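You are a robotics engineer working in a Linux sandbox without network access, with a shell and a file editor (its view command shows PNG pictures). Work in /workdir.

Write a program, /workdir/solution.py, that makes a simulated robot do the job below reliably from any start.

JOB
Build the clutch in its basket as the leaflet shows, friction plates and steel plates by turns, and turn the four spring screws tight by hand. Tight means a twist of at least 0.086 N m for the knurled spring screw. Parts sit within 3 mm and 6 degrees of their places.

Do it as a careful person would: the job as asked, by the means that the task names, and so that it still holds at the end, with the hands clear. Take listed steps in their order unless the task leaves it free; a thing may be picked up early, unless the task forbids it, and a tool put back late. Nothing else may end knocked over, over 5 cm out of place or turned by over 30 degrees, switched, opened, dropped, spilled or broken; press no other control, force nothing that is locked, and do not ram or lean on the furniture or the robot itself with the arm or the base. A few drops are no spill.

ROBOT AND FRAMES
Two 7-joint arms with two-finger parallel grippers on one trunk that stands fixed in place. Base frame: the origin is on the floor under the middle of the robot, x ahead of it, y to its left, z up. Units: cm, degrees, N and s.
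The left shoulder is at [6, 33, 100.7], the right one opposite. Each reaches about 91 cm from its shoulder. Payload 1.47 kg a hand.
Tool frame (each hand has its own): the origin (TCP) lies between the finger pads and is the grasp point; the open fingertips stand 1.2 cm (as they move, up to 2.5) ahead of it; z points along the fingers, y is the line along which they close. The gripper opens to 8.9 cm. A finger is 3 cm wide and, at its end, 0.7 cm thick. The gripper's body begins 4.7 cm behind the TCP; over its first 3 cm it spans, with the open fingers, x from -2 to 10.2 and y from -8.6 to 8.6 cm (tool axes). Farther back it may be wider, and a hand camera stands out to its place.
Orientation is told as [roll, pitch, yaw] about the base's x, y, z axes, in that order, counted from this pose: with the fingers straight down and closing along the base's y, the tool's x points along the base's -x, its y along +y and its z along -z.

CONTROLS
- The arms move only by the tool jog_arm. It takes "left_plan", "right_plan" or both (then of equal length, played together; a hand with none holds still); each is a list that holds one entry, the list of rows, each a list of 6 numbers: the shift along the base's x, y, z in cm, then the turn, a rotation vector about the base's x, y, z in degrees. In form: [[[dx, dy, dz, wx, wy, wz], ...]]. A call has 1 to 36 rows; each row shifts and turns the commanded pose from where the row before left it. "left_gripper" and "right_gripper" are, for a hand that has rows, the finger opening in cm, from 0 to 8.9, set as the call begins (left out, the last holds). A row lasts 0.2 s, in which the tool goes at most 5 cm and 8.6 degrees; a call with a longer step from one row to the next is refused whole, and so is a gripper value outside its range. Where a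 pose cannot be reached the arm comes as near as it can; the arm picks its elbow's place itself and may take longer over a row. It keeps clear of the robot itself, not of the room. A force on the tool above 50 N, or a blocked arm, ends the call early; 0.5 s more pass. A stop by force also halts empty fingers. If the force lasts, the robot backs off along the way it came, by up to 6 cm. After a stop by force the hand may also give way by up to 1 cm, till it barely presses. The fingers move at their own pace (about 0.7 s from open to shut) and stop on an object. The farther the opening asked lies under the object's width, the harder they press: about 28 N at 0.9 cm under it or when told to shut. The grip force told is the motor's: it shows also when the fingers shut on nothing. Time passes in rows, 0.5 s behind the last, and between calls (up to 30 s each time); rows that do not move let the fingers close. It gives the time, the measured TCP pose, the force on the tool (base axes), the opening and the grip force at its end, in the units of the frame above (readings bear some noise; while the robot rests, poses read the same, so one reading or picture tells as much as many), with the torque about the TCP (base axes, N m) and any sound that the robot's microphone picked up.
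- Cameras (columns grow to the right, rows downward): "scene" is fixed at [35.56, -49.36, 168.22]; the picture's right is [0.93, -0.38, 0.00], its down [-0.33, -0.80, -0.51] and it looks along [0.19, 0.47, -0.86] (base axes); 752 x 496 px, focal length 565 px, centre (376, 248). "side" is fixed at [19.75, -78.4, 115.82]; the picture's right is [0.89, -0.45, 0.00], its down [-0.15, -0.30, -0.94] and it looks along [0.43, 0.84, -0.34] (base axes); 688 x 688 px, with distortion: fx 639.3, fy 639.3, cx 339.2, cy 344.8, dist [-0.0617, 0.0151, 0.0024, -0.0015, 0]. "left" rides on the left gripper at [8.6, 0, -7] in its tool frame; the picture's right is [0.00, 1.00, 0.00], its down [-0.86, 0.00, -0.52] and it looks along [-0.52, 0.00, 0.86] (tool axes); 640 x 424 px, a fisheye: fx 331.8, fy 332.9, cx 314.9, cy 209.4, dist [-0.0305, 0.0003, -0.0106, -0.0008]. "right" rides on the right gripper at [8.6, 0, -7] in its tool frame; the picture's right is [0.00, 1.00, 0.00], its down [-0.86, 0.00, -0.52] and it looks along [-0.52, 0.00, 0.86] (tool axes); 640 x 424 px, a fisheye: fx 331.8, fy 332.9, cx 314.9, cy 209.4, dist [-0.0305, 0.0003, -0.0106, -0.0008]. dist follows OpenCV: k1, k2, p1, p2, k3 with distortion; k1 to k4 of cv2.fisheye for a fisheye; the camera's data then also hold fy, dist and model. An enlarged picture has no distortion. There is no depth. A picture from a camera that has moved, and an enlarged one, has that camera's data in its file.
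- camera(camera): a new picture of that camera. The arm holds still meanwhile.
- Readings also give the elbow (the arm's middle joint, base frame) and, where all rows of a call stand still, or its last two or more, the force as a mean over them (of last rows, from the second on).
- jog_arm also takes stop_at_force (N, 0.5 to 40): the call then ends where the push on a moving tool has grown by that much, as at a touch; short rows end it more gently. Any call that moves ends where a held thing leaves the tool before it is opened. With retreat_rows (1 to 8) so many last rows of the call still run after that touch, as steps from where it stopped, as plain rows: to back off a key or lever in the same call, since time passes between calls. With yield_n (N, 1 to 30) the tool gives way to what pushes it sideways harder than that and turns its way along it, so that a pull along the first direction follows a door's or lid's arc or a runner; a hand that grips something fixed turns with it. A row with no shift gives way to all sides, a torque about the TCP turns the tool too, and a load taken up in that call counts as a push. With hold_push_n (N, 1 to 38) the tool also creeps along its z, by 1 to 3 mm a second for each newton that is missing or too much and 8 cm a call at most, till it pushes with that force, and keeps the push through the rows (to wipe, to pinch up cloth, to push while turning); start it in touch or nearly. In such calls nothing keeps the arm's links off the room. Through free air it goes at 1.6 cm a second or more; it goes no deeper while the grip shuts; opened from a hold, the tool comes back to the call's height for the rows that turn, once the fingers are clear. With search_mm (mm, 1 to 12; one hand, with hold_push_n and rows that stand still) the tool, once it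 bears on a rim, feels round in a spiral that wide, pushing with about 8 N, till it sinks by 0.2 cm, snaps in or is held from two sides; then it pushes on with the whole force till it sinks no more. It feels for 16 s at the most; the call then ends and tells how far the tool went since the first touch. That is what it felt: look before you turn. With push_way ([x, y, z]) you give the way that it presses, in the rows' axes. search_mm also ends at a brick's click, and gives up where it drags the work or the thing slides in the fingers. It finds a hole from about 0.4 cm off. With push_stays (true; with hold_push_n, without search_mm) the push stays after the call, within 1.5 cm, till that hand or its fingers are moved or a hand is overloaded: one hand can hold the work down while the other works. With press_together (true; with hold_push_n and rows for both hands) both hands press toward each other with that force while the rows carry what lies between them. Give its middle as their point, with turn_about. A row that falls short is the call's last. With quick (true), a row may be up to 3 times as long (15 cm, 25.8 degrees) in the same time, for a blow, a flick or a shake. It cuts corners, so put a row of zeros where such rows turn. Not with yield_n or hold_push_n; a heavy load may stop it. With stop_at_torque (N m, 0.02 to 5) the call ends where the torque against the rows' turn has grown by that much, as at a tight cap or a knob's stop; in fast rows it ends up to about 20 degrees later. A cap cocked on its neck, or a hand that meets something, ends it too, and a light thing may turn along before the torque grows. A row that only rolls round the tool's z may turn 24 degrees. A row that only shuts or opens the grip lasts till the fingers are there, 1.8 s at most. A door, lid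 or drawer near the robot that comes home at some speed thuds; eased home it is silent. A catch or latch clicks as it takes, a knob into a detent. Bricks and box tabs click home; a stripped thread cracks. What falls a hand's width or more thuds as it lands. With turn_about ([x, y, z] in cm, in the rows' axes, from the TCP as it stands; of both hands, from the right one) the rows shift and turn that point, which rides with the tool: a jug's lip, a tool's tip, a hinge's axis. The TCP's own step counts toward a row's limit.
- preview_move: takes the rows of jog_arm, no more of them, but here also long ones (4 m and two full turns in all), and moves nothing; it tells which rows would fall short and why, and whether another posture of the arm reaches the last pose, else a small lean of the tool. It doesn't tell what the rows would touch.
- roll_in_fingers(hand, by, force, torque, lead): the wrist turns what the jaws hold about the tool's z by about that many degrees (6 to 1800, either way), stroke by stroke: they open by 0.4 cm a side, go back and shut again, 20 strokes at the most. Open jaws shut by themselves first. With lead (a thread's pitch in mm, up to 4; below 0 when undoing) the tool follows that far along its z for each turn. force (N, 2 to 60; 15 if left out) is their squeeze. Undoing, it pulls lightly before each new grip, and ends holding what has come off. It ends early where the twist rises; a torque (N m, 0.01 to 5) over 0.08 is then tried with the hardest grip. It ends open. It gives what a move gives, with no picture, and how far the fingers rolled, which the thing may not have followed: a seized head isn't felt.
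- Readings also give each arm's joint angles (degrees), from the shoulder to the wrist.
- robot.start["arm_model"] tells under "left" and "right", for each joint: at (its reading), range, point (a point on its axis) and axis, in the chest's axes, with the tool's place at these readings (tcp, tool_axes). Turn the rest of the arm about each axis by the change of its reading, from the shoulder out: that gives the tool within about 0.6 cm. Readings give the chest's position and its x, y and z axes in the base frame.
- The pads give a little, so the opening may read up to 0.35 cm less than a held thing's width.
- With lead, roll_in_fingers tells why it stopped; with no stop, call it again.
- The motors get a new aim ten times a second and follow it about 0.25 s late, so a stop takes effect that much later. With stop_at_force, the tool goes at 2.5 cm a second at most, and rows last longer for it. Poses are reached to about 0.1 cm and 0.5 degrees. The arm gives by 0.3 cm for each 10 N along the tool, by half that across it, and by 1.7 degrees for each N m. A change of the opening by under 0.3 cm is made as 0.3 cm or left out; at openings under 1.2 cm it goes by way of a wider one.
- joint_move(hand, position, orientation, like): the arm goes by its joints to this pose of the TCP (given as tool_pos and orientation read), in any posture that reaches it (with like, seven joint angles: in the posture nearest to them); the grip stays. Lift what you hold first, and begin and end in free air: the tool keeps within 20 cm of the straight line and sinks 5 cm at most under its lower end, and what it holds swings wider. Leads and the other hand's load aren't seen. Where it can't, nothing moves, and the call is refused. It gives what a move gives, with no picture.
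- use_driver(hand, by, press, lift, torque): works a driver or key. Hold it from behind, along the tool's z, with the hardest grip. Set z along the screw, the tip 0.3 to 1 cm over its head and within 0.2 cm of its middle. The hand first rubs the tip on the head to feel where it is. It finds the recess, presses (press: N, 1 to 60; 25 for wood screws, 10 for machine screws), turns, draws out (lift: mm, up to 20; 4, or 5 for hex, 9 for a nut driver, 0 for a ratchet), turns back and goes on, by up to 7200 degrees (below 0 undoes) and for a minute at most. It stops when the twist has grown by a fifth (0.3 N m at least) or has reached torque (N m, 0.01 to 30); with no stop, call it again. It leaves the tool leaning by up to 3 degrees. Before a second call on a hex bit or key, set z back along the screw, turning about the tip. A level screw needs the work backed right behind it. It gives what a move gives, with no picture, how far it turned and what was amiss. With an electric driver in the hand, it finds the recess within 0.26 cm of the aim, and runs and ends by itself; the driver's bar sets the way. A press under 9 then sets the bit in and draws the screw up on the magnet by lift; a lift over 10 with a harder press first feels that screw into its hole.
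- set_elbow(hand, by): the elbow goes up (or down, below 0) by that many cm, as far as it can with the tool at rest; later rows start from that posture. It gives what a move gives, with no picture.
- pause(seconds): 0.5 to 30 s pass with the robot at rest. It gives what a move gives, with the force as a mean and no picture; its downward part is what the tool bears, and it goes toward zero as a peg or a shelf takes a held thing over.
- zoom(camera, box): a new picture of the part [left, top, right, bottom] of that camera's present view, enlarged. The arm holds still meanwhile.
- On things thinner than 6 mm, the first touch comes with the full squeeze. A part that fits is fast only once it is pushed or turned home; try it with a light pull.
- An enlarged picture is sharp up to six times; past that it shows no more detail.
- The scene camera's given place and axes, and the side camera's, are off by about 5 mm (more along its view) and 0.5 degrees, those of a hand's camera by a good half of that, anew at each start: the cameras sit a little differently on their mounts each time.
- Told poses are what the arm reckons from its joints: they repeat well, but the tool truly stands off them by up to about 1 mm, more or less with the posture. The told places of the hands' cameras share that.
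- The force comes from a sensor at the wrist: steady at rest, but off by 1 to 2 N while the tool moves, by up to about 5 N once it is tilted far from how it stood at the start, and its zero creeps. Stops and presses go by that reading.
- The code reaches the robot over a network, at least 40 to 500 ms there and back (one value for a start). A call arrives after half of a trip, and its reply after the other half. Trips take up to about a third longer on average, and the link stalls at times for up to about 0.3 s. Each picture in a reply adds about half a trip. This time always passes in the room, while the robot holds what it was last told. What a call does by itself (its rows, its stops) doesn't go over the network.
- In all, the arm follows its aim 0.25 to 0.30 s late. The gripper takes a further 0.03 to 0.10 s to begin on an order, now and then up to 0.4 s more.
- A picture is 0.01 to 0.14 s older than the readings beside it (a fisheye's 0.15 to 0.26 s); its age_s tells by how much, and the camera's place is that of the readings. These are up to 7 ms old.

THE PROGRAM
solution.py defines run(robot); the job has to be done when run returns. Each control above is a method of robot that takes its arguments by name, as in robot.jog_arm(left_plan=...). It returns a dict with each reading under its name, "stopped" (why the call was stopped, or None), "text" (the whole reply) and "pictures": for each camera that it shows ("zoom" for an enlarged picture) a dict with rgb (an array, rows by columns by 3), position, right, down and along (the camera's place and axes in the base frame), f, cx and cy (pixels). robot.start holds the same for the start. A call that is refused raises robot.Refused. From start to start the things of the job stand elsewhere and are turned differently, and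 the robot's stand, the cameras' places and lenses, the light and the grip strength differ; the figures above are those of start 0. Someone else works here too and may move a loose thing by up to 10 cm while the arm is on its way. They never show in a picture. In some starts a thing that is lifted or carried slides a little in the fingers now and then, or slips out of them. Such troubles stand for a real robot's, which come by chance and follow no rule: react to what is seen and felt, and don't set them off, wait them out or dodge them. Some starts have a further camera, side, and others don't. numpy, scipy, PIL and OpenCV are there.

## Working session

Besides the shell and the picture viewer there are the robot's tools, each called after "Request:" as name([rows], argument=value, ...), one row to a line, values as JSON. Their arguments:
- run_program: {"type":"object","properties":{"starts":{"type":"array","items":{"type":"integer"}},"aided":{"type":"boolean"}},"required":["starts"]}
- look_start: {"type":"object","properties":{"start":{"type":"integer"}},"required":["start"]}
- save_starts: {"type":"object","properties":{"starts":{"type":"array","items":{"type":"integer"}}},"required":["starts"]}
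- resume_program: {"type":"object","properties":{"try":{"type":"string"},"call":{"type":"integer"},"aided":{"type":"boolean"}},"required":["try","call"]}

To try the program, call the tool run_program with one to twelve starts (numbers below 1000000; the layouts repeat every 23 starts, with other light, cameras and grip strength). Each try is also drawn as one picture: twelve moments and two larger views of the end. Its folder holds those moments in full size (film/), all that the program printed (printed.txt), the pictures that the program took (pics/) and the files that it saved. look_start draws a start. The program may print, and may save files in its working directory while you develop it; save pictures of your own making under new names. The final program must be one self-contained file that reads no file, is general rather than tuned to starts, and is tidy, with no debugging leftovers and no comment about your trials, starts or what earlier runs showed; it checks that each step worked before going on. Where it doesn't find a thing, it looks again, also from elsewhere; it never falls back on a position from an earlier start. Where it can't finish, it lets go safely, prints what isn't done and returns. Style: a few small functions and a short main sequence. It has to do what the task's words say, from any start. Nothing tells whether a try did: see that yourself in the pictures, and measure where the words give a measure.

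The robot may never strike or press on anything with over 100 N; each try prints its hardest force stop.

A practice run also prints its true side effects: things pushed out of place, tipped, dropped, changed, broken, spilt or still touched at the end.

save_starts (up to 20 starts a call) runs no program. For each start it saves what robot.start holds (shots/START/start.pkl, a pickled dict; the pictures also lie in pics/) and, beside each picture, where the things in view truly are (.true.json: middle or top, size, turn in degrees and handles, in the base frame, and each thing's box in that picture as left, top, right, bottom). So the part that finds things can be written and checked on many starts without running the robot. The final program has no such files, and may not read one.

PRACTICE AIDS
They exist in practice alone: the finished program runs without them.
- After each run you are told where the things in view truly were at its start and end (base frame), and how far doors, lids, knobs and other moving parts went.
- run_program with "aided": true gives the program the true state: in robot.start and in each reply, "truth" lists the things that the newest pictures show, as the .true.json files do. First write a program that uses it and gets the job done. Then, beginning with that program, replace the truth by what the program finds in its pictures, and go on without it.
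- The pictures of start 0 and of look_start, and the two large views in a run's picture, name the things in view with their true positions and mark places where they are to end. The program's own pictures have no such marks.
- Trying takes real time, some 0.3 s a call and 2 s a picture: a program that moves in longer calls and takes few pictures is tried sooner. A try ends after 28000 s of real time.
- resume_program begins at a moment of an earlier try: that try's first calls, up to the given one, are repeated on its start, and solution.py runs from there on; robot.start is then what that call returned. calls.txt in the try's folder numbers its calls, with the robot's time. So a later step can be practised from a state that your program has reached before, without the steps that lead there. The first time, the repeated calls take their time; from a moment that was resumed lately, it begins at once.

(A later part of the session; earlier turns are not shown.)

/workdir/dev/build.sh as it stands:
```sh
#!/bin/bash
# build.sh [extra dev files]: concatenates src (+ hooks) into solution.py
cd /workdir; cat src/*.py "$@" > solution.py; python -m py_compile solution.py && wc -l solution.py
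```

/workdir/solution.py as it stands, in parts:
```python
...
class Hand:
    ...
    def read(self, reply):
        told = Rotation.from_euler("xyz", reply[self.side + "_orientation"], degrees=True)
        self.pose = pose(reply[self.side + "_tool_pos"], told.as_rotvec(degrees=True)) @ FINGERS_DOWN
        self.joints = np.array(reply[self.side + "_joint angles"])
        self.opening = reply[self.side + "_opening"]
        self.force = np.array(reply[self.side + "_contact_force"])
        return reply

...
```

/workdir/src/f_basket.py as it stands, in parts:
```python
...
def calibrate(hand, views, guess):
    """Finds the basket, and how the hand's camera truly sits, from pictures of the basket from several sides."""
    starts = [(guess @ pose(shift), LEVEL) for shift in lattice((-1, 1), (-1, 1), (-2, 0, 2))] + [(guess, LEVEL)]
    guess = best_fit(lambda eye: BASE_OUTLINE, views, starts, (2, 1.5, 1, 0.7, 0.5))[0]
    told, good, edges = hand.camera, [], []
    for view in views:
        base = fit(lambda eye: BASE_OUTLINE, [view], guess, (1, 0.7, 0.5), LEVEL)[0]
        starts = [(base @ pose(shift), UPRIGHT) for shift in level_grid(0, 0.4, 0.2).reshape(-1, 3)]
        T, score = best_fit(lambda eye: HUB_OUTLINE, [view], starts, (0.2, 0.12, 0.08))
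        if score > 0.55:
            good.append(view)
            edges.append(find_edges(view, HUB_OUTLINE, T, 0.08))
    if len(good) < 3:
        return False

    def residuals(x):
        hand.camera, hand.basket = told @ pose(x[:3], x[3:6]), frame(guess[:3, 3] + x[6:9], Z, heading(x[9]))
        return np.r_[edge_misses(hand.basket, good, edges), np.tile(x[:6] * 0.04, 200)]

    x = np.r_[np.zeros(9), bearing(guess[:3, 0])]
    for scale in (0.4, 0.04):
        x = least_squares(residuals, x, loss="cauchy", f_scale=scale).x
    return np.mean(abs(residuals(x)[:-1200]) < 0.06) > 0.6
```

```bash
cd /workdir && sed -i 's/if score > 0.55:/if score > 0.62:/' src/f_basket.py && dev/build.sh && awk 'length>120' solution.py | wc -l && cat > /tmp/unused.py <<'E'
import ast,re,collections
src=open('/workdir/solution.py').read(); t=ast.parse(src)
names=collections.Counter(re.findall(r'[A-Za-z_]\w*',src))
defs=[]
for n in ast.walk(t):
    if isinstance(n,(ast.FunctionDef,ast.ClassDef)): defs.append(n.name)
    if isinstance(n,ast.Name) and isinstance(n.ctx,ast.Store): defs.append(n.id)
    if isinstance(n,ast.alias): defs.append(n.asname or n.name)
    if isinstance(n,ast.Attribute) and isinstance(n.ctx,ast.Store): defs.append(n.attr)
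print([d for d in set(defs) if names[d]<2])
for f in ast.walk(t):
    if isinstance(f,ast.FunctionDef):
        st={n.id for n in ast.walk(f) if isinstance(n,ast.Name) and isinstance(n.ctx,ast.Store)}|{a.arg for a in f.args.args}
        ld={n.id for n in ast.walk(f) if isinstance(n,ast.Name) and isinstance(n.ctx,ast.Load)}
        u=st-ld-{'_','self'}
        if u: print(f.name,u)
E
python /tmp/unused.py; dev/build.sh dev/hook.py; df -h /workdir | tail -1; ls runs | tail -5; du -sh runs keep
```

```text
1300 solution.py
0
[]
shape {'eye'}
guesses {'ground'}
grips {'height'}
grips {'height'}
grips {'height'}
1380 solution.py
/dev/vda        252G   11G   71G  13% /
038_start67
039_start29
039_start45
039_start47
039_start60
5.7G	runs
1.5G	keep
```

```bash
cd /workdir && ls -la --time-style=full-iso runs | tail -22; for d in runs/039*; do echo $d; ls $d; cat $d/printed.txt 2>/dev/null| tail -3; tail -2 $d/calls.txt | cut -c1-200; done
```

```text
drwxr-xr-x   4 agent agent 4096 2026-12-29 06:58:43.125541802 +0000 037_start52
drwxr-xr-x   4 agent agent 4096 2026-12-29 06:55:15.877533061 +0000 037_start53
drwxr-xr-x   4 agent agent 4096 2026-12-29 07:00:59.489547554 +0000 037_start54
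drwxr-xr-x   4 agent agent 4096 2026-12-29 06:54:56.005532222 +0000 037_start55
drwxr-xr-x   4 agent agent 4096 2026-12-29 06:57:07.541537770 +0000 037_start56
drwxr-xr-x   4 agent agent 4096 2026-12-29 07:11:51.233575043 +0000 037_start57
drwxr-xr-x   4 agent agent 4096 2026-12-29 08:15:04.117735021 +0000 038_start47
drwxr-xr-x   4 agent agent 4096 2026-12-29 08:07:25.369715671 +0000 038_start57
drwxr-xr-x   4 agent agent 4096 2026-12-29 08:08:14.849717758 +0000 038_start58
drwxr-xr-x   4 agent agent 4096 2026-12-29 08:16:04.477737567 +0000 038_start59
drwxr-xr-x   4 agent agent 4096 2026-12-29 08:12:22.337728197 +0000 038_start60
drwxr-xr-x   4 agent agent 4096 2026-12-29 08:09:33.053721057 +0000 038_start61
drwxr-xr-x   4 agent agent 4096 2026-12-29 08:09:50.345721786 +0000 038_start62
drwxr-xr-x   4 agent agent 4096 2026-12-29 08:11:40.913726450 +0000 038_start63
drwxr-xr-x   4 agent agent 4096 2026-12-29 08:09:39.689721337 +0000 038_start64
drwxr-xr-x   4 agent agent 4096 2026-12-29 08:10:33.665723613 +0000 038_start65
drwxr-xr-x   4 agent agent 4096 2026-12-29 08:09:03.045719791 +0000 038_start66
drwxr-xr-x   4 agent agent 4096 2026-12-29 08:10:20.345723052 +0000 038_start67
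drwxr-xr-x   4 agent agent 4096 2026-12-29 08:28:04.721767945 +0000 039_start29
drwxr-xr-x   4 agent agent 4096 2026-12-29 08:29:15.797770943 +0000 039_start45
drwxr-xr-x   4 agent agent 4096 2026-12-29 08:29:15.269770921 +0000 039_start47
drwxr-xr-x   4 agent agent 4096 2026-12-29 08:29:59.829772800 +0000 039_start60
runs/039_start29
calls.txt
film
film.png
log.txt
pics
printed.txt
recs.pkl
solution.py
176 453.7 s zoom
177 455.1 s camera
runs/039_start45
calls.txt
film
film.png
log.txt
pics
printed.txt
recs.pkl
solution.py
184 507.3 s zoom
185 508.6 s camera
runs/039_start47
calls.txt
film
film.png
log.txt
pics
printed.txt
recs.pkl
solution.py
187 547.6 s zoom
188 549.3 s camera
runs/039_start60
calls.txt
film
film.png
log.txt
pics
printed.txt
recs.pkl
solution.py
198 565.7 s zoom
199 567.0 s camera
```

Request:
run_program(starts=[68,69,70,71,72,73,74,75,76,77,78,79], aided=true)

```text
start 68: the program ran to its end; ended at 2014 s after 603 calls; force stops 0; side effects: none; picture: runs/040_start68/film.png
truly, at the start (base frame, cm): brown friction plate middle [48.9, 31.9, 75.5], turned -87.0 degrees; plain steel plate middle [46.7, -7.2, 75.5], turned -76.0 degrees; brown friction plate middle [48.2, 47.3, 75.5], turned -69.0 degrees; plain steel plate middle [47.5, -22.2, 75.5], turned -54.0 degrees; brown friction plate middle [65.0, 33.3, 75.5], turned -54.0 degrees; red pressure plate middle [65.4, 57.4, 75.9], turned 14.0 degrees; clutch spring middle [60.9, -1.1, 75.1], turned -123.0 degrees; clutch spring middle [64.1, -11.6, 75.1], turned -19.0 degrees; clutch spring middle [61.1, -6.9, 75.1], turned -61.0 degrees; clutch spring middle [61.7, -20.0, 75.1], turned 56.0 degrees; knurled spring screw middle [70.2, -0.6, 75.0], turned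 -3.0 degrees; knurled spring screw middle [83.4, -12.0, 75.0], turned -10.0 degrees; knurled spring screw middle [76.0, -13.5, 75.0], turned -29.0 degrees; knurled spring screw middle [76.0, -22.6, 75.0], turned -26.0 degrees; wooden plate rest middle [47.1, -14.7, 74.7], turned -87.0 degrees; wooden plate rest middle [48.6, 39.6, 74.7], turned -87.0 degrees
truly, at the end (base frame, cm): brown friction plate middle [59.0, 14.0, 78.2], turned -91.0 degrees; plain steel plate middle [59.0, 14.1, 78.4], turned -60.0 degrees; brown friction plate middle [59.0, 14.0, 78.6], turned -90.0 degrees; plain steel plate middle [59.1, 14.0, 78.0], turned 120.0 degrees; brown friction plate middle [59.0, 14.1, 77.7], turned -45.0 degrees; red pressure plate middle [59.0, 14.0, 79.8], turned -90.0 degrees; clutch spring middle [60.9, 15.9, 80.7], turned -107.0 degrees; clutch spring middle [57.1, 12.1, 80.7], turned 6.0 degrees; clutch spring middle [60.9, 12.1, 80.7], turned -48.0 degrees; clutch spring middle [57.0, 15.8, 80.7], turned 73.0 degrees; knurled spring screw middle [57.1, 15.9, 81.6], turned -136.0 degrees; knurled spring screw middle [57.1, 12.1, 81.6], turned -24.0 degrees; knurled spring screw middle [60.9, 15.9, 81.6], turned -56.0 degrees; knurled spring screw middle [60.9, 12.1, 81.6], turned -78.0 degrees; wooden plate rest middle [48.6, 39.6, 74.7], turned -87.0 degrees; wooden plate rest middle [65.0, 41.0, 74.7], turned -90.0 degrees
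the spring has been moved; looking again
The clutch is built and its four screws are tight.

start 69: the program ran to its end; ended at 2289 s after 611 calls; force stops 0; side effects: none; picture: runs/040_start69/film.png
truly, at the start (base frame, cm): brown friction plate middle [54.0, 25.2, 75.5], turned -90.0 degrees; plain steel plate middle [53.5, -17.6, 75.5], turned -80.0 degrees; brown friction plate middle [54.0, 40.6, 75.5], turned -72.0 degrees; plain steel plate middle [53.4, -32.6, 75.5], turned -58.0 degrees; brown friction plate middle [69.5, 25.2, 75.5], turned -54.0 degrees; red pressure plate middle [65.3, 47.3, 75.9], turned 125.0 degrees; clutch spring middle [50.9, -2.7, 75.1], turned -34.0 degrees; clutch spring middle [64.1, -22.2, 75.1], turned 165.0 degrees; clutch spring middle [66.3, -27.8, 75.1], turned 68.0 degrees; clutch spring middle [63.6, -33.6, 75.1], turned -62.0 degrees; knurled spring screw middle [64.0, -9.2, 75.0], turned 67.0 degrees; knurled spring screw middle [74.3, -19.3, 76.0], turned -89.0 degrees; knurled spring screw middle [82.6, -24.8, 75.0], turned 51.0 degrees; knurled spring screw middle [84.9, -20.3, 75.0], turned -17.0 degrees; wooden plate rest middle [53.4, -25.1, 74.7], turned -91.0 degrees; wooden plate rest middle [54.0, 32.9, 74.7], turned -90.0 degrees
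truly, at the end (base frame, cm): brown friction plate middle [64.0, 4.0, 78.2], turned -90.0 degrees; plain steel plate middle [64.0, 4.0, 78.0], turned -60.0 degrees; brown friction plate middle [63.9, 3.9, 78.6], turned -90.0 degrees; plain steel plate middle [64.1, 4.0, 78.4], turned -61.0 degrees; brown friction plate middle [64.0, 4.0, 77.7], turned -45.0 degrees; red pressure plate middle [64.0, 4.0, 79.8], turned 90.0 degrees; clutch spring middle [62.1, 2.1, 80.7], turned -40.0 degrees; clutch spring middle [65.9, 2.1, 80.7], turned -177.0 degrees; clutch spring middle [62.1, 5.8, 80.7], turned 99.0 degrees; clutch spring middle [65.9, 5.9, 80.7], turned -30.0 degrees; knurled spring screw middle [62.1, 5.9, 81.6], turned -86.0 degrees; knurled spring screw middle [65.9, 5.9, 81.6], turned -65.0 degrees; knurled spring screw middle [62.1, 2.1, 81.6], turned -99.0 degrees; knurled spring screw middle [65.9, 2.1, 81.6], turned -174.0 degrees; wooden plate rest middle [54.0, 32.9, 74.7], turned -90.0 degrees; wooden plate rest middle [53.4, -25.1, 74.7], turned -91.0 degrees
The clutch is built and its four screws are tight.

start 70: the program ran to its end; ended at 2136 s after 642 calls; force stops 0; side effects: none; picture: runs/040_start70/film.png
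truly, at the start (base frame, cm): brown friction plate middle [50.4, 30.9, 75.5], turned -90.0 degrees; plain steel plate middle [49.5, -3.9, 75.5], turned -82.0 degrees; brown friction plate middle [50.4, 46.3, 75.5], turned -72.0 degrees; plain steel plate middle [48.7, -18.8, 75.5], turned -60.0 degrees; brown friction plate middle [65.0, 33.3, 75.5], turned -54.0 degrees; red pressure plate middle [61.7, 55.3, 76.0], turned 164.0 degrees; clutch spring middle [68.3, -1.2, 75.1], turned 73.0 degrees; clutch spring middle [60.3, -5.7, 75.1], turned -174.0 degrees; clutch spring middle [61.3, -14.9, 75.1], turned -117.0 degrees; clutch spring middle [61.9, -20.3, 75.1], turned -113.0 degrees; knurled spring screw middle [59.4, 1.0, 75.0], turned -38.0 degrees; knurled spring screw middle [79.5, -13.0, 75.0], turned 84.0 degrees; knurled spring screw middle [66.7, -5.9, 75.0], turned -53.0 degrees; knurled spring screw middle [74.9, -18.8, 75.0], turned -7.0 degrees; wooden plate rest middle [49.1, -11.3, 74.7], turned -93.0 degrees; wooden plate rest middle [50.4, 38.6, 74.7], turned -90.0 degrees
truly, at the end (base frame, cm): brown friction plate middle [59.1, 14.0, 78.6], turned -90.0 degrees; plain steel plate middle [59.1, 14.1, 78.4], turned -60.0 degrees; brown friction plate middle [58.9, 14.0, 77.7], turned -90.0 degrees; plain steel plate middle [59.1, 14.1, 78.0], turned -60.0 degrees; brown friction plate middle [59.0, 14.0, 78.2], turned -46.0 degrees; red pressure plate middle [58.9, 14.0, 79.8], turned 90.0 degrees; clutch spring middle [60.9, 15.9, 80.7], turned 88.0 degrees; clutch spring middle [57.1, 15.9, 80.7], turned -160.0 degrees; clutch spring middle [57.0, 12.1, 80.7], turned -90.0 degrees; clutch spring middle [60.9, 12.1, 80.7], turned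 -83.0 degrees; knurled spring screw middle [57.1, 15.9, 81.6], turned -143.0 degrees; knurled spring screw middle [60.9, 15.9, 81.6], turned 0.0 degrees; knurled spring screw middle [57.1, 12.1, 81.6], turned -94.0 degrees; knurled spring screw middle [60.9, 12.1, 81.6], turned -21.0 degrees; wooden plate rest middle [50.4, 38.6, 74.7], turned -90.0 degrees; wooden plate rest middle [65.0, 41.0, 74.7], turned -90.0 degrees
the spring has been moved; looking again
The clutch is built and its four screws are tight.

start 71: the program ran to its end; ended at 2058 s after 525 calls; force stops 0; side effects: none; picture: runs/040_start71/film.png
truly, at the start (base frame, cm): brown friction plate middle [52.3, 20.6, 75.5], turned -95.0 degrees; plain steel plate middle [55.8, -23.5, 75.5], turned -83.0 degrees; brown friction plate middle [53.6, 35.9, 75.5], turned -77.0 degrees; plain steel plate middle [54.6, -38.5, 75.5], turned -61.0 degrees; brown friction plate middle [67.7, 19.3, 75.5], turned -59.0 degrees; red pressure plate middle [66.3, 31.7, 76.4], turned 116.0 degrees; clutch spring middle [63.6, -13.2, 75.1], turned 17.0 degrees; clutch spring middle [66.0, -19.6, 75.1], turned -178.0 degrees; clutch spring middle [68.5, -32.8, 75.1], turned -127.0 degrees; clutch spring middle [80.8, -30.7, 75.1], turned -72.0 degrees; knurled spring screw middle [74.5, -21.4, 76.0], turned -90.0 degrees; knurled spring screw middle [85.3, -31.4, 75.0], turned 45.0 degrees; knurled spring screw middle [67.7, -28.2, 75.0], turned 106.0 degrees; knurled spring screw middle [66.0, -37.1, 75.0], turned 95.0 degrees; wooden plate rest middle [55.2, -31.0, 74.7], turned -94.0 degrees; wooden plate rest middle [52.9, 28.2, 74.7], turned -95.0 degrees
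truly, at the end (base frame, cm): brown friction plate middle [64.0, -1.0, 78.2], turned -90.0 degrees; plain steel plate middle [63.9, -1.1, 78.0], turned -58.0 degrees; brown friction plate middle [64.0, -1.0, 78.6], turned -90.0 degrees; plain steel plate middle [64.0, -1.1, 78.4], turned -60.0 degrees; brown friction plate middle [64.0, -0.9, 77.7], turned -45.0 degrees; red pressure plate middle [63.9, -1.0, 79.8], turned 90.0 degrees; clutch spring middle [62.1, 0.9, 80.7], turned 28.0 degrees; clutch spring middle [66.0, -2.9, 80.7], turned -162.0 degrees; clutch spring middle [62.1, -3.0, 80.7], turned -94.0 degrees; clutch spring middle [65.9, 0.9, 80.7], turned -47.0 degrees; knurled spring screw middle [65.9, 0.9, 81.6], turned -67.0 degrees; knurled spring screw middle [65.9, -2.9, 81.6], turned -71.0 degrees; knurled spring screw middle [62.1, 0.9, 81.6], turned 134.0 degrees; knurled spring screw middle [62.1, -2.9, 81.6], turned -133.0 degrees; wooden plate rest middle [55.2, -31.0, 74.7], turned -94.0 degrees; wooden plate rest middle [52.9, 28.2, 74.7], turned -95.0 degrees
The clutch is built and its four screws are tight.

start 72: the program ran to its end; ended at 2106 s after 580 calls; force stops 0; side effects: none; picture: runs/040_start72/film.png
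truly, at the start (base frame, cm): brown friction plate middle [53.1, 24.2, 75.5], turned -92.0 degrees; plain steel plate middle [55.1, -19.6, 75.5], turned -85.0 degrees; brown friction plate middle [53.7, 39.6, 75.5], turned -74.0 degrees; plain steel plate middle [53.5, -34.6, 75.5], turned -63.0 degrees; brown friction plate middle [68.6, 23.6, 75.5], turned -56.0 degrees; red pressure plate middle [63.5, 47.7, 75.8], turned -85.0 degrees; clutch spring middle [51.6, -7.3, 75.1], turned -45.0 degrees; clutch spring middle [66.2, -19.4, 75.1], turned -89.0 degrees; clutch spring middle [68.6, -24.8, 75.1], turned 111.0 degrees; clutch spring middle [65.6, -43.3, 75.1], turned 128.0 degrees; knurled spring screw middle [74.5, -16.4, 76.0], turned -90.0 degrees; knurled spring screw middle [74.5, -20.8, 76.0], turned -90.0 degrees; knurled spring screw middle [84.8, -25.8, 75.0], turned 11.0 degrees; knurled spring screw middle [66.9, -32.4, 75.0], turned 95.0 degrees; wooden plate rest middle [54.3, -27.1, 74.7], turned -96.0 degrees; wooden plate rest middle [53.4, 31.9, 74.7], turned -92.0 degrees
truly, at the end (base frame, cm): brown friction plate middle [64.0, 4.0, 78.2], turned -90.0 degrees; plain steel plate middle [64.0, 4.1, 78.0], turned -60.0 degrees; brown friction plate middle [64.0, 4.0, 78.6], turned -90.0 degrees; plain steel plate middle [64.1, 4.0, 78.4], turned -60.0 degrees; brown friction plate middle [64.0, 3.9, 77.7], turned -45.0 degrees; red pressure plate middle [64.0, 4.1, 79.8], turned 180.0 degrees; clutch spring middle [62.0, 2.0, 80.7], turned -45.0 degrees; clutch spring middle [65.9, 2.1, 80.7], turned -74.0 degrees; clutch spring middle [62.1, 5.8, 80.7], turned 132.0 degrees; clutch spring middle [65.9, 5.9, 80.7], turned 162.0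 degrees; knurled spring screw middle [62.1, 5.9, 81.6], turned -85.0 degrees; knurled spring screw middle [65.9, 5.9, 81.6], turned -60.0 degrees; knurled spring screw middle [65.9, 2.1, 81.6], turned 122.0 degrees; knurled spring screw middle [62.1, 2.1, 81.6], turned -124.0 degrees; wooden plate rest middle [53.4, 31.9, 74.7], turned -92.0 degrees; wooden plate rest middle [54.3, -27.1, 74.7], turned -96.0 degrees
The clutch is built and its four screws are tight.

start 73: the program ran to its end; ended at 1874 s after 546 calls; force stops 0; side effects: none; picture: runs/040_start73/film.png
truly, at the start (base frame, cm): brown friction plate middle [52.5, 27.6, 75.5], turned -92.0 degrees; plain steel plate middle [54.3, -12.7, 75.5], turned -71.0 degrees; brown friction plate middle [53.1, 43.0, 75.5], turned -74.0 degrees; plain steel plate middle [56.3, -27.5, 75.5], turned -49.0 degrees; brown friction plate middle [70.0, 28.3, 75.5], turned -54.0 degrees; red pressure plate middle [67.3, 48.9, 76.2], turned -126.0 degrees; clutch spring middle [68.3, -1.2, 75.1], turned -63.0 degrees; clutch spring middle [68.6, -5.5, 75.1], turned 22.0 degrees; clutch spring middle [68.9, -17.0, 75.1], turned -72.0 degrees; clutch spring middle [66.9, -12.8, 75.1], turned -83.0 degrees; knurled spring screw middle [73.1, -5.7, 75.0], turned -39.0 degrees; knurled spring screw middle [78.0, -17.0, 75.0], turned -91.0 degrees; knurled spring screw middle [74.5, -20.2, 76.0], turned -90.0 degrees; knurled spring screw middle [68.3, -29.2, 75.0], turned -63.0 degrees; wooden plate rest middle [52.8, 35.3, 74.7], turned -92.0 degrees; wooden plate rest middle [55.3, -20.1, 74.7], turned -82.0 degrees
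truly, at the end (base frame, cm): brown friction plate middle [64.0, 8.9, 78.2], turned -90.0 degrees; plain steel plate middle [64.0, 8.9, 78.0], turned -60.0 degrees; brown friction plate middle [64.0, 9.0, 78.6], turned -90.0 degrees; plain steel plate middle [64.0, 9.0, 78.4], turned -150.0 degrees; brown friction plate middle [64.0, 9.0, 77.7], turned -45.0 degrees; red pressure plate middle [64.0, 9.0, 79.8], turned 180.0 degrees; clutch spring middle [65.9, 7.1, 80.7], turned -56.0 degrees; clutch spring middle [65.9, 10.8, 80.7], turned 42.0 degrees; clutch spring middle [62.1, 7.1, 80.7], turned -41.0 degrees; clutch spring middle [62.0, 11.0, 80.7], turned -60.0 degrees; knurled spring screw middle [62.1, 7.1, 81.6], turned 157.0 degrees; knurled spring screw middle [62.1, 10.9, 81.6], turned -149.0 degrees; knurled spring screw middle [65.9, 10.9, 81.6], turned -50.0 degrees; knurled spring screw middle [65.9, 7.1, 81.6], turned -85.0 degrees; wooden plate rest middle [52.8, 35.3, 74.7], turned -92.0 degrees; wooden plate rest middle [70.0, 36.0, 74.7], turned -90.0 degrees
the screw has been moved; looking again
The clutch is built and its four screws are tight.

start 74: the program ran to its end; ended at 2061 s after 541 calls; force stops 0; side effects: none; picture: runs/040_start74/film.png
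truly, at the start (base frame, cm): brown friction plate middle [49.5, 33.3, 75.5], turned -85.0 degrees; plain steel plate middle [49.8, -14.9, 75.5], turned -84.0 degrees; brown friction plate middle [48.2, 48.6, 75.5], turned -67.0 degrees; plain steel plate middle [48.6, -29.8, 75.5], turned -62.0 degrees; brown friction plate middle [65.0, 28.3, 75.5], turned -54.0 degrees; red pressure plate middle [66.6, 42.2, 76.4], turned -152.0 degrees; clutch spring middle [64.6, -7.4, 75.1], turned -150.0 degrees; clutch spring middle [58.7, -13.7, 75.1], turned -165.0 degrees; clutch spring middle [63.2, -19.3, 75.1], turned -37.0 degrees; clutch spring middle [58.6, -25.7, 75.1], turned 99.0 degrees; knurled spring screw middle [69.5, -11.4, 76.0], turned -90.0 degrees; knurled spring screw middle [79.2, -17.3, 75.0], turned 91.0 degrees; knurled spring screw middle [76.1, -23.1, 75.0], turned -11.0 degrees; knurled spring screw middle [69.5, -24.6, 76.0], turned -90.0 degrees; wooden plate rest middle [49.2, -22.3, 74.7], turned -95.0 degrees; drilled screw block middle [69.5, -18.0, 75.1], turned -90.0 degrees
truly, at the end (base frame, cm): brown friction plate middle [59.0, 9.0, 78.2], turned -90.0 degrees; plain steel plate middle [59.0, 9.0, 78.0], turned -60.0 degrees; brown friction plate middle [59.0, 9.0, 78.6], turned -90.0 degrees; plain steel plate middle [58.9, 9.0, 78.4], turned -150.0 degrees; brown friction plate middle [59.0, 8.9, 77.7], turned -45.0 degrees; red pressure plate middle [59.0, 9.0, 79.8], turned 180.0 degrees; clutch spring middle [60.9, 10.9, 80.7], turned -133.0 degrees; clutch spring middle [57.1, 7.1, 80.7], turned -151.0 degrees; clutch spring middle [60.9, 7.1, 80.7], turned -14.0 degrees; clutch spring middle [57.0, 10.9, 80.7],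 turned 134.0 degrees; knurled spring screw middle [60.9, 10.9, 81.6], turned -61.0 degrees; knurled spring screw middle [60.9, 7.1, 81.6], turned -60.0 degrees; knurled spring screw middle [57.1, 7.1, 81.6], turned -121.0 degrees; knurled spring screw middle [57.1, 10.9, 81.6], turned -70.0 degrees; wooden plate rest middle [48.9, 40.9, 74.7], turned -85.0 degrees; wooden plate rest middle [65.0, 36.0, 74.7], turned -90.0 degrees
The clutch is built and its four screws are tight.

start 75: the program ran to its end; ended at 1779 s after 527 calls; force stops 0; side effects: none; picture: runs/040_start75/film.png
truly, at the start (base frame, cm): brown friction plate middle [55.6, 17.7, 75.5], turned -86.0 degrees; plain steel plate middle [56.6, -24.2, 75.5], turned -86.0 degrees; brown friction plate middle [54.5, 33.0, 75.5], turned -68.0 degrees; plain steel plate middle [54.7, -39.1, 75.5], turned -64.0 degrees; brown friction plate middle [70.0, 18.2, 75.5], turned -54.0 degrees; red pressure plate middle [64.6, 27.9, 76.2], turned -159.0 degrees; clutch spring middle [61.8, -13.8, 75.1], turned -106.0 degrees; clutch spring middle [75.4, -14.8, 75.1], turned 56.0 degrees; clutch spring middle [70.1, -22.9, 75.1], turned 12.0 degrees; clutch spring middle [66.1, -39.8, 75.1], turned -37.0 degrees; knurled spring screw middle [74.5, -21.4, 76.0], turned -90.0 degrees; knurled spring screw middle [70.8, -16.1, 75.0], turned 114.0 degrees; knurled spring screw middle [74.5, -30.2, 76.0], turned -90.0 degrees; knurled spring screw middle [87.2, -35.8, 75.0], turned -101.0 degrees; wooden plate rest middle [55.6, -31.6, 74.7], turned -97.0 degrees; wooden plate rest middle [55.0, 25.4, 74.7], turned -86.0 degrees
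truly, at the end (base frame, cm): brown friction plate middle [63.9, -1.1, 78.6], turned -90.0 degrees; plain steel plate middle [64.0, -1.1, 78.0], turned -61.0 degrees; brown friction plate middle [64.0, -1.0, 77.7], turned -90.0 degrees; plain steel plate middle [64.0, -0.9, 78.4], turned -60.0 degrees; brown friction plate middle [64.0, -1.0, 78.2], turned -44.0 degrees; red pressure plate middle [64.0, -1.0, 79.8], turned 180.0 degrees; clutch spring middle [65.9, -2.9, 80.7], turned -95.0 degrees; clutch spring middle [62.1, 0.9, 80.7], turned 74.0 degrees; clutch spring middle [62.1, -2.9, 80.7], turned 32.0 degrees; clutch spring middle [65.9, 1.0, 80.7], turned 2.0 degrees; knurled spring screw middle [65.9, 0.9, 81.6], turned -46.0 degrees; knurled spring screw middle [62.1, -2.9, 81.6], turned -107.0 degrees; knurled spring screw middle [62.1, 0.9, 81.6], turned -57.0 degrees; knurled spring screw middle [65.9, -2.9, 81.6], turned -106.0 degrees; wooden plate rest middle [55.6, -31.6, 74.7], turned -97.0 degrees; wooden plate rest middle [55.0, 25.4, 74.7], turned -86.0 degrees
The clutch is built and its four screws are tight.

start 76: the program ran to its end; ended at 1887 s after 529 calls; force stops 0; side effects: none; picture: runs/040_start76/film.png
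truly, at the start (base frame, cm): brown friction plate middle [34.1, 28.8, 75.5], turned -92.0 degrees; plain steel plate middle [34.5, -13.2, 75.5], turned -83.0 degrees; brown friction plate middle [34.6, 44.2, 75.5], turned -74.0 degrees; plain steel plate middle [33.4, -28.2, 75.5], turned -61.0 degrees; brown friction plate middle [49.6, 28.2, 75.5], turned -56.0 degrees; red pressure plate middle [46.0, 44.3, 76.3], turned 22.0 degrees; clutch spring middle [42.0, -3.3, 75.1], turned -165.0 degrees; clutch spring middle [54.6, -3.0, 75.1], turned 172.0 degrees; clutch spring middle [44.2, -20.7, 75.1], turned 159.0 degrees; clutch spring middle [43.7, -14.2, 75.1], turned 4.0 degrees; knurled spring screw middle [50.3, -10.0, 76.0], turned -92.0 degrees; knurled spring screw middle [57.6, -18.3, 75.0], turned -114.0 degrees; knurled spring screw middle [71.3, -20.9, 75.0], turned -36.0 degrees; knurled spring screw middle [56.1, -29.0, 75.0], turned -52.0 degrees; wooden plate rest middle [33.9, -20.7, 74.7], turned -94.0 degrees; drilled screw block middle [50.0, -16.6, 75.1], turned -92.0 degrees
truly, at the end (base frame, cm): brown friction plate middle [44.0, 8.9, 78.6], turned -90.0 degrees; plain steel plate middle [44.1, 9.0, 78.0], turned 1.0 degrees; brown friction plate middle [44.0, 9.1, 77.7], turned -90.0 degrees; plain steel plate middle [44.1, 9.0, 78.4], turned 30.0 degrees; brown friction plate middle [44.0, 9.0, 78.2], turned -45.0 degrees; red pressure plate middle [44.0, 9.0, 79.8], turned -91.0 degrees; clutch spring middle [45.9, 10.8, 80.7], turned -159.0 degrees; clutch spring middle [42.1, 10.9, 80.7], turned 173.0 degrees; clutch spring middle [42.1, 7.1, 80.7], turned -168.0 degrees; clutch spring middle [46.0, 7.0, 80.7], turned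 30.0 degrees; knurled spring screw middle [45.9, 10.9, 81.6], turned -41.0 degrees; knurled spring screw middle [42.1, 10.9, 81.6], turned -86.0 degrees; knurled spring screw middle [45.9, 7.1, 81.6], turned -83.0 degrees; knurled spring screw middle [42.1, 7.1, 81.6], turned -86.0 degrees; wooden plate rest middle [34.4, 36.5, 74.7], turned -92.0 degrees; wooden plate rest middle [49.9, 35.9, 74.7], turned -92.0 degrees
The clutch is built and its four screws are tight.

start 77: the program ran to its end; ended at 1911 s after 567 calls; force stops 0; side effects: none; picture: runs/040_start77/film.png
truly, at the start (base frame, cm): brown friction plate middle [53.8, 22.4, 75.5], turned -89.0 degrees; plain steel plate middle [53.7, -21.6, 75.5], turned -71.0 degrees; brown friction plate middle [53.6, 37.8, 75.5], turned -71.0 degrees; plain steel plate middle [55.7, -36.4, 75.5], turned -49.0 degrees; brown friction plate middle [70.0, 18.3, 75.5], turned -54.0 degrees; red pressure plate middle [68.9, 42.4, 75.9], turned -114.0 degrees; clutch spring middle [64.1, -21.3, 75.1], turned 16.0 degrees; clutch spring middle [70.1, -22.9, 75.1], turned 133.0 degrees; clutch spring middle [66.9, -31.7, 75.1], turned -108.0 degrees; clutch spring middle [79.2, -42.0, 75.1], turned 153.0 degrees; knurled spring screw middle [65.9, -13.6, 75.0], turned 137.0 degrees; knurled spring screw middle [82.8, -26.2, 75.0], turned -107.0 degrees; knurled spring screw middle [76.3, -28.0, 76.0], turned -91.0 degrees; knurled spring screw middle [73.0, -39.2, 75.0], turned -69.0 degrees; wooden plate rest middle [54.7, -29.0, 74.7], turned -82.0 degrees; wooden plate rest middle [53.7, 30.1, 74.7], turned -89.0 degrees
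truly, at the end (base frame, cm): brown friction plate middle [64.0, -1.1, 78.2], turned -90.0 degrees; plain steel plate middle [64.0, -1.0, 78.0], turned -59.0 degrees; brown friction plate middle [64.0, -1.0, 78.6], turned -89.0 degrees; plain steel plate middle [64.0, -1.0, 78.4], turned -60.0 degrees; brown friction plate middle [64.0, -1.1, 77.7], turned -45.0 degrees; red pressure plate middle [64.0, -1.0, 79.8], turned 180.0 degrees; clutch spring middle [65.9, -2.9, 80.7], turned -26.0 degrees; clutch spring middle [62.1, -3.0, 80.7], turned 154.0 degrees; clutch spring middle [62.1, 0.8, 80.7], turned -76.0 degrees; clutch spring middle [65.9, 0.9, 80.7], turned -164.0 degrees; knurled spring screw middle [65.9, -2.9, 81.6], turned -114.0 degrees; knurled spring screw middle [62.1, 0.9, 81.6], turned 120.0 degrees; knurled spring screw middle [65.9, 0.9, 81.6], turned -69.0 degrees; knurled spring screw middle [62.1, -2.9, 81.6], turned -128.0 degrees; wooden plate rest middle [53.7, 30.1, 74.7], turned -89.0 degrees; wooden plate rest middle [54.7, -29.0, 74.7], turned -82.0 degrees
the grip on the spring is 0.0 cm wide; looking again
The clutch is built and its four screws are tight.

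start 78: the program ran to its end; ended at 1764 s after 530 calls; force stops 0; side effects: none; picture: runs/040_start78/film.png
truly, at the start (base frame, cm): brown friction plate middle [52.4, 26.0, 75.5], turned -97.0 degrees; plain steel plate middle [52.9, -17.5, 75.5], turned -66.0 degrees; brown friction plate middle [54.3, 41.2, 75.5], turned -79.0 degrees; plain steel plate middle [56.2, -32.1, 75.5], turned -44.0 degrees; brown friction plate middle [70.0, 23.3, 75.5], turned -54.0 degrees; red pressure plate middle [70.3, 45.5, 76.0], turned 58.0 degrees; clutch spring middle [56.8, -7.5, 75.1], turned 167.0 degrees; clutch spring middle [67.4, -12.0, 75.1], turned -106.0 degrees; clutch spring middle [64.8, -18.3, 75.1], turned 136.0 degrees; clutch spring middle [66.9, -26.0, 75.1], turned 97.0 degrees; knurled spring screw middle [76.1, -7.3, 75.0], turned -33.0 degrees; knurled spring screw middle [74.5, -20.8, 76.0], turned -90.0 degrees; knurled spring screw middle [74.5, -25.2, 76.0], turned -90.0 degrees; knurled spring screw middle [70.7, -31.0, 75.0], turned -170.0 degrees; wooden plate rest middle [53.4, 33.6, 74.7], turned -97.0 degrees; wooden plate rest middle [54.5, -24.8, 74.7], turned -77.0 degrees
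truly, at the end (base frame, cm): brown friction plate middle [64.0, 3.9, 78.2], turned -90.0 degrees; plain steel plate middle [63.9, 3.9, 78.4], turned -61.0 degrees; brown friction plate middle [64.0, 4.0, 78.6], turned -90.0 degrees; plain steel plate middle [64.0, 3.9, 78.0], turned -60.0 degrees; brown friction plate middle [64.0, 4.0, 77.7], turned -45.0 degrees; red pressure plate middle [64.1, 4.0, 79.8], turned 0.0 degrees; clutch spring middle [65.9, 5.8, 80.7], turned 174.0 degrees; clutch spring middle [62.1, 6.0, 80.7], turned -85.0 degrees; clutch spring middle [62.1, 2.1, 80.7], turned 153.0 degrees; clutch spring middle [65.9, 2.1, 80.7], turned 123.0 degrees; knurled spring screw middle [62.1, 2.1, 81.6], turned -63.0 degrees; knurled spring screw middle [62.1, 5.9, 81.6], turned -13.0 degrees; knurled spring screw middle [65.9, 5.9, 81.6], turned -30.0 degrees; knurled spring screw middle [65.9, 2.1, 81.6], turned -120.0 degrees; wooden plate rest middle [53.4, 33.6, 74.7], turned -97.0 degrees; wooden plate rest middle [54.5, -24.8, 74.7], turned -77.0 degrees
The clutch is built and its four screws are tight.

start 79: the program ran to its end; ended at 2073 s after 607 calls; force stops 0; side effects: none; picture: runs/040_start79/film.png
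truly, at the start (base frame, cm): brown friction plate middle [52.2, 28.4, 75.5], turned -102.0 degrees; plain steel plate middle [58.9, -17.7, 75.5], turned -88.0 degrees; brown friction plate middle [55.5, 43.4, 75.5], turned -84.0 degrees; plain steel plate middle [56.6, -32.5, 75.5], turned -66.0 degrees; brown friction plate middle [70.0, 23.3, 75.5], turned -54.0 degrees; red pressure plate middle [70.4, 41.6, 76.4], turned -74.0 degrees; clutch spring middle [76.2, 0.7, 75.1], turned 180.0 degrees; clutch spring middle [70.6, -20.5, 75.1], turned 168.0 degrees; clutch spring middle [67.9, -29.5, 75.1], turned -37.0 degrees; clutch spring middle [67.5, -24.4, 75.1], turned 169.0 degrees; knurled spring screw middle [75.1, -21.3, 76.0], turned -90.0 degrees; knurled spring screw middle [86.3, -21.4, 75.0], turned 74.0 degrees; knurled spring screw middle [75.1, -30.1, 76.0], turned -90.0 degrees; knurled spring screw middle [78.6, -36.2, 75.0], turned -123.0 degrees; wooden plate rest middle [57.8, -25.1, 74.7], turned -99.0 degrees; wooden plate rest middle [53.8, 35.9, 74.7], turned -102.0 degrees
truly, at the end (base frame, cm): brown friction plate middle [64.0, 4.1, 78.6], turned -90.0 degrees; plain steel plate middle [64.0, 4.0, 78.0], turned -60.0 degrees; brown friction plate middle [64.0, 4.0, 78.2], turned -90.0 degrees; plain steel plate middle [64.0, 4.0, 78.4], turned -60.0 degrees; brown friction plate middle [64.0, 4.0, 77.7], turned -45.0 degrees; red pressure plate middle [64.0, 4.0, 79.8], turned -90.0 degrees; clutch spring middle [65.9, 5.9, 80.7], turned -175.0 degrees; clutch spring middle [65.9, 2.1, 80.7], turned -166.0 degrees; clutch spring middle [62.1, 5.9, 80.7], turned -4.0 degrees; clutch spring middle [62.1, 2.1, 80.7], turned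 -162.0 degrees; knurled spring screw middle [62.1, 5.9, 81.6], turned -22.0 degrees; knurled spring screw middle [65.9, 2.1, 81.6], turned 30.0 degrees; knurled spring screw middle [65.9, 5.9, 81.6], turned -16.0 degrees; knurled spring screw middle [62.1, 2.1, 81.6], turned -112.0 degrees; wooden plate rest middle [53.8, 35.9, 74.7], turned -102.0 degrees; wooden plate rest middle [57.8, -25.1, 74.7], turned -99.0 degrees
the screw has been moved; looking again
the screw has been moved; looking again
The clutch is built and its four screws are tight.
```

```bash
cd /workdir && cp -r src keep/src_040 && dev/py dev/summ.py 040 9 150 2>&1 | cut -c1-170 | head -120
```

```text
== 040_start68 {'plan': 21, 'none': 2} [602 2007s] in
[136 307s]   lower off 1.78 F [-0.5 -1.2  0.7] j [42. 52.  1. 65. -6. 57. 30.]
[281 622s] reach_for TROUBLE the spring has been moved
== 040_start69 {'plan': 18, 'none': 13} [610 2280s] in

== 040_start70 {'plan': 25, 'none': 2} [641 2129s] in
[203 464s] reach_for TROUBLE the spring has been moved
[421 1121s] inspect r screw q0.86 s1.00 [59.24  0.87 74.9 ] tilt 99 err [-0.16 -0.13 -0.1 ] true tilt 100 2.0s
[423 1127s]   reach_for q0.76 s0.94 [59.24  0.87 74.9 ] tilt 99 err [-0.16 -0.13 -0.1 ] true tilt 100 out [0. 0. 0.]
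[607 1894s] inspect r screw q0.82 s1.00 [ 57.   -24.86  74.79] tilt 95 err [-0.2  -0.06 -0.21] true tilt 98 2.4s
[609 1902s]   reach_for q0.81 s0.97 [ 57.   -24.86  74.79] tilt 95 err [-0.2  -0.06 -0.21] true tilt 98 out [0. 0. 0.]
[617 1926s]   lower off 0.46 F [1.4 0.2 1.1] j [   7.   64.   18.   74.   76.   81. -135.]
[618 1930s]    jog_arm ['the right tool went since the first touch: [0.0, 0.16, -0.62]', 'stopped in row 5 (right hand): it sank and bears again, or i
== 040_start71 {'plan': 16, 'none': 0} [523 2047s] in
[78 223s]   lower off 0.30 F [-1.  -0.4  3.2] j [ 18.  49.  16.  72. -14.  60.  21.]
[365 1131s] inspect l spring q0.75 s0.46 [62.25 -2.86 80.48] tilt 3 err [ 0.15  0.14 -0.22] true tilt 0 1.2s
[456 1568s]   lower off 0.49 F [0.8 0.8 0.7] j [ -12.   62.   22.   82.   79.   79. -141.]
[457 1574s]    jog_arm ['the right tool went since the first touch: [-0.03, 0.2, -0.63]', 'stopped in row 5 (right hand): it sank and bears again, or 
== 040_start72 {'plan': 18, 'none': 9} [579 2098s] in
[320 791s] inspect r spring q0.64 s0.34 [ 81.48 -16.41  75.19] tilt 110 err [ 15.58 -18.51  -5.51] true tilt 0 1.2s
== 040_start73 {'plan': 18, 'none': 2} [545 1867s] in
[446 1317s] reach_for TROUBLE the screw has been moved
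== 040_start74 {'plan': 16, 'none': 1} [540 2053s] in

== 040_start75 {'plan': 16, 'none': 0} [525 1770s] in

== 040_start76 {'plan': 16, 'none': 0} [529 1887s]   
[529 1887s]   swing miss r [-0.03 -0.09  0.01  0.72 -0.11 -0.2 ] [-18. -15.  -6. 126.  -2.  69.   2.]
== 040_start77 {'plan': 17, 'none': 4} [565 1902s] in
[258 566s] pick TROUBLE the grip on the spring is 0.0 cm wide
== 040_start78 {'plan': 16, 'none': 0} [529 1757s] in

== 040_start79 {'plan': 22, 'none': 4} [606 2066s] in
[113 270s]    jog_arm ['stopped in row 1 (left hand): the held thing left the tool']
[507 1646s] reach_for TROUBLE the screw has been moved
[533 1720s] reach_for TROUBLE the screw has been moved
```

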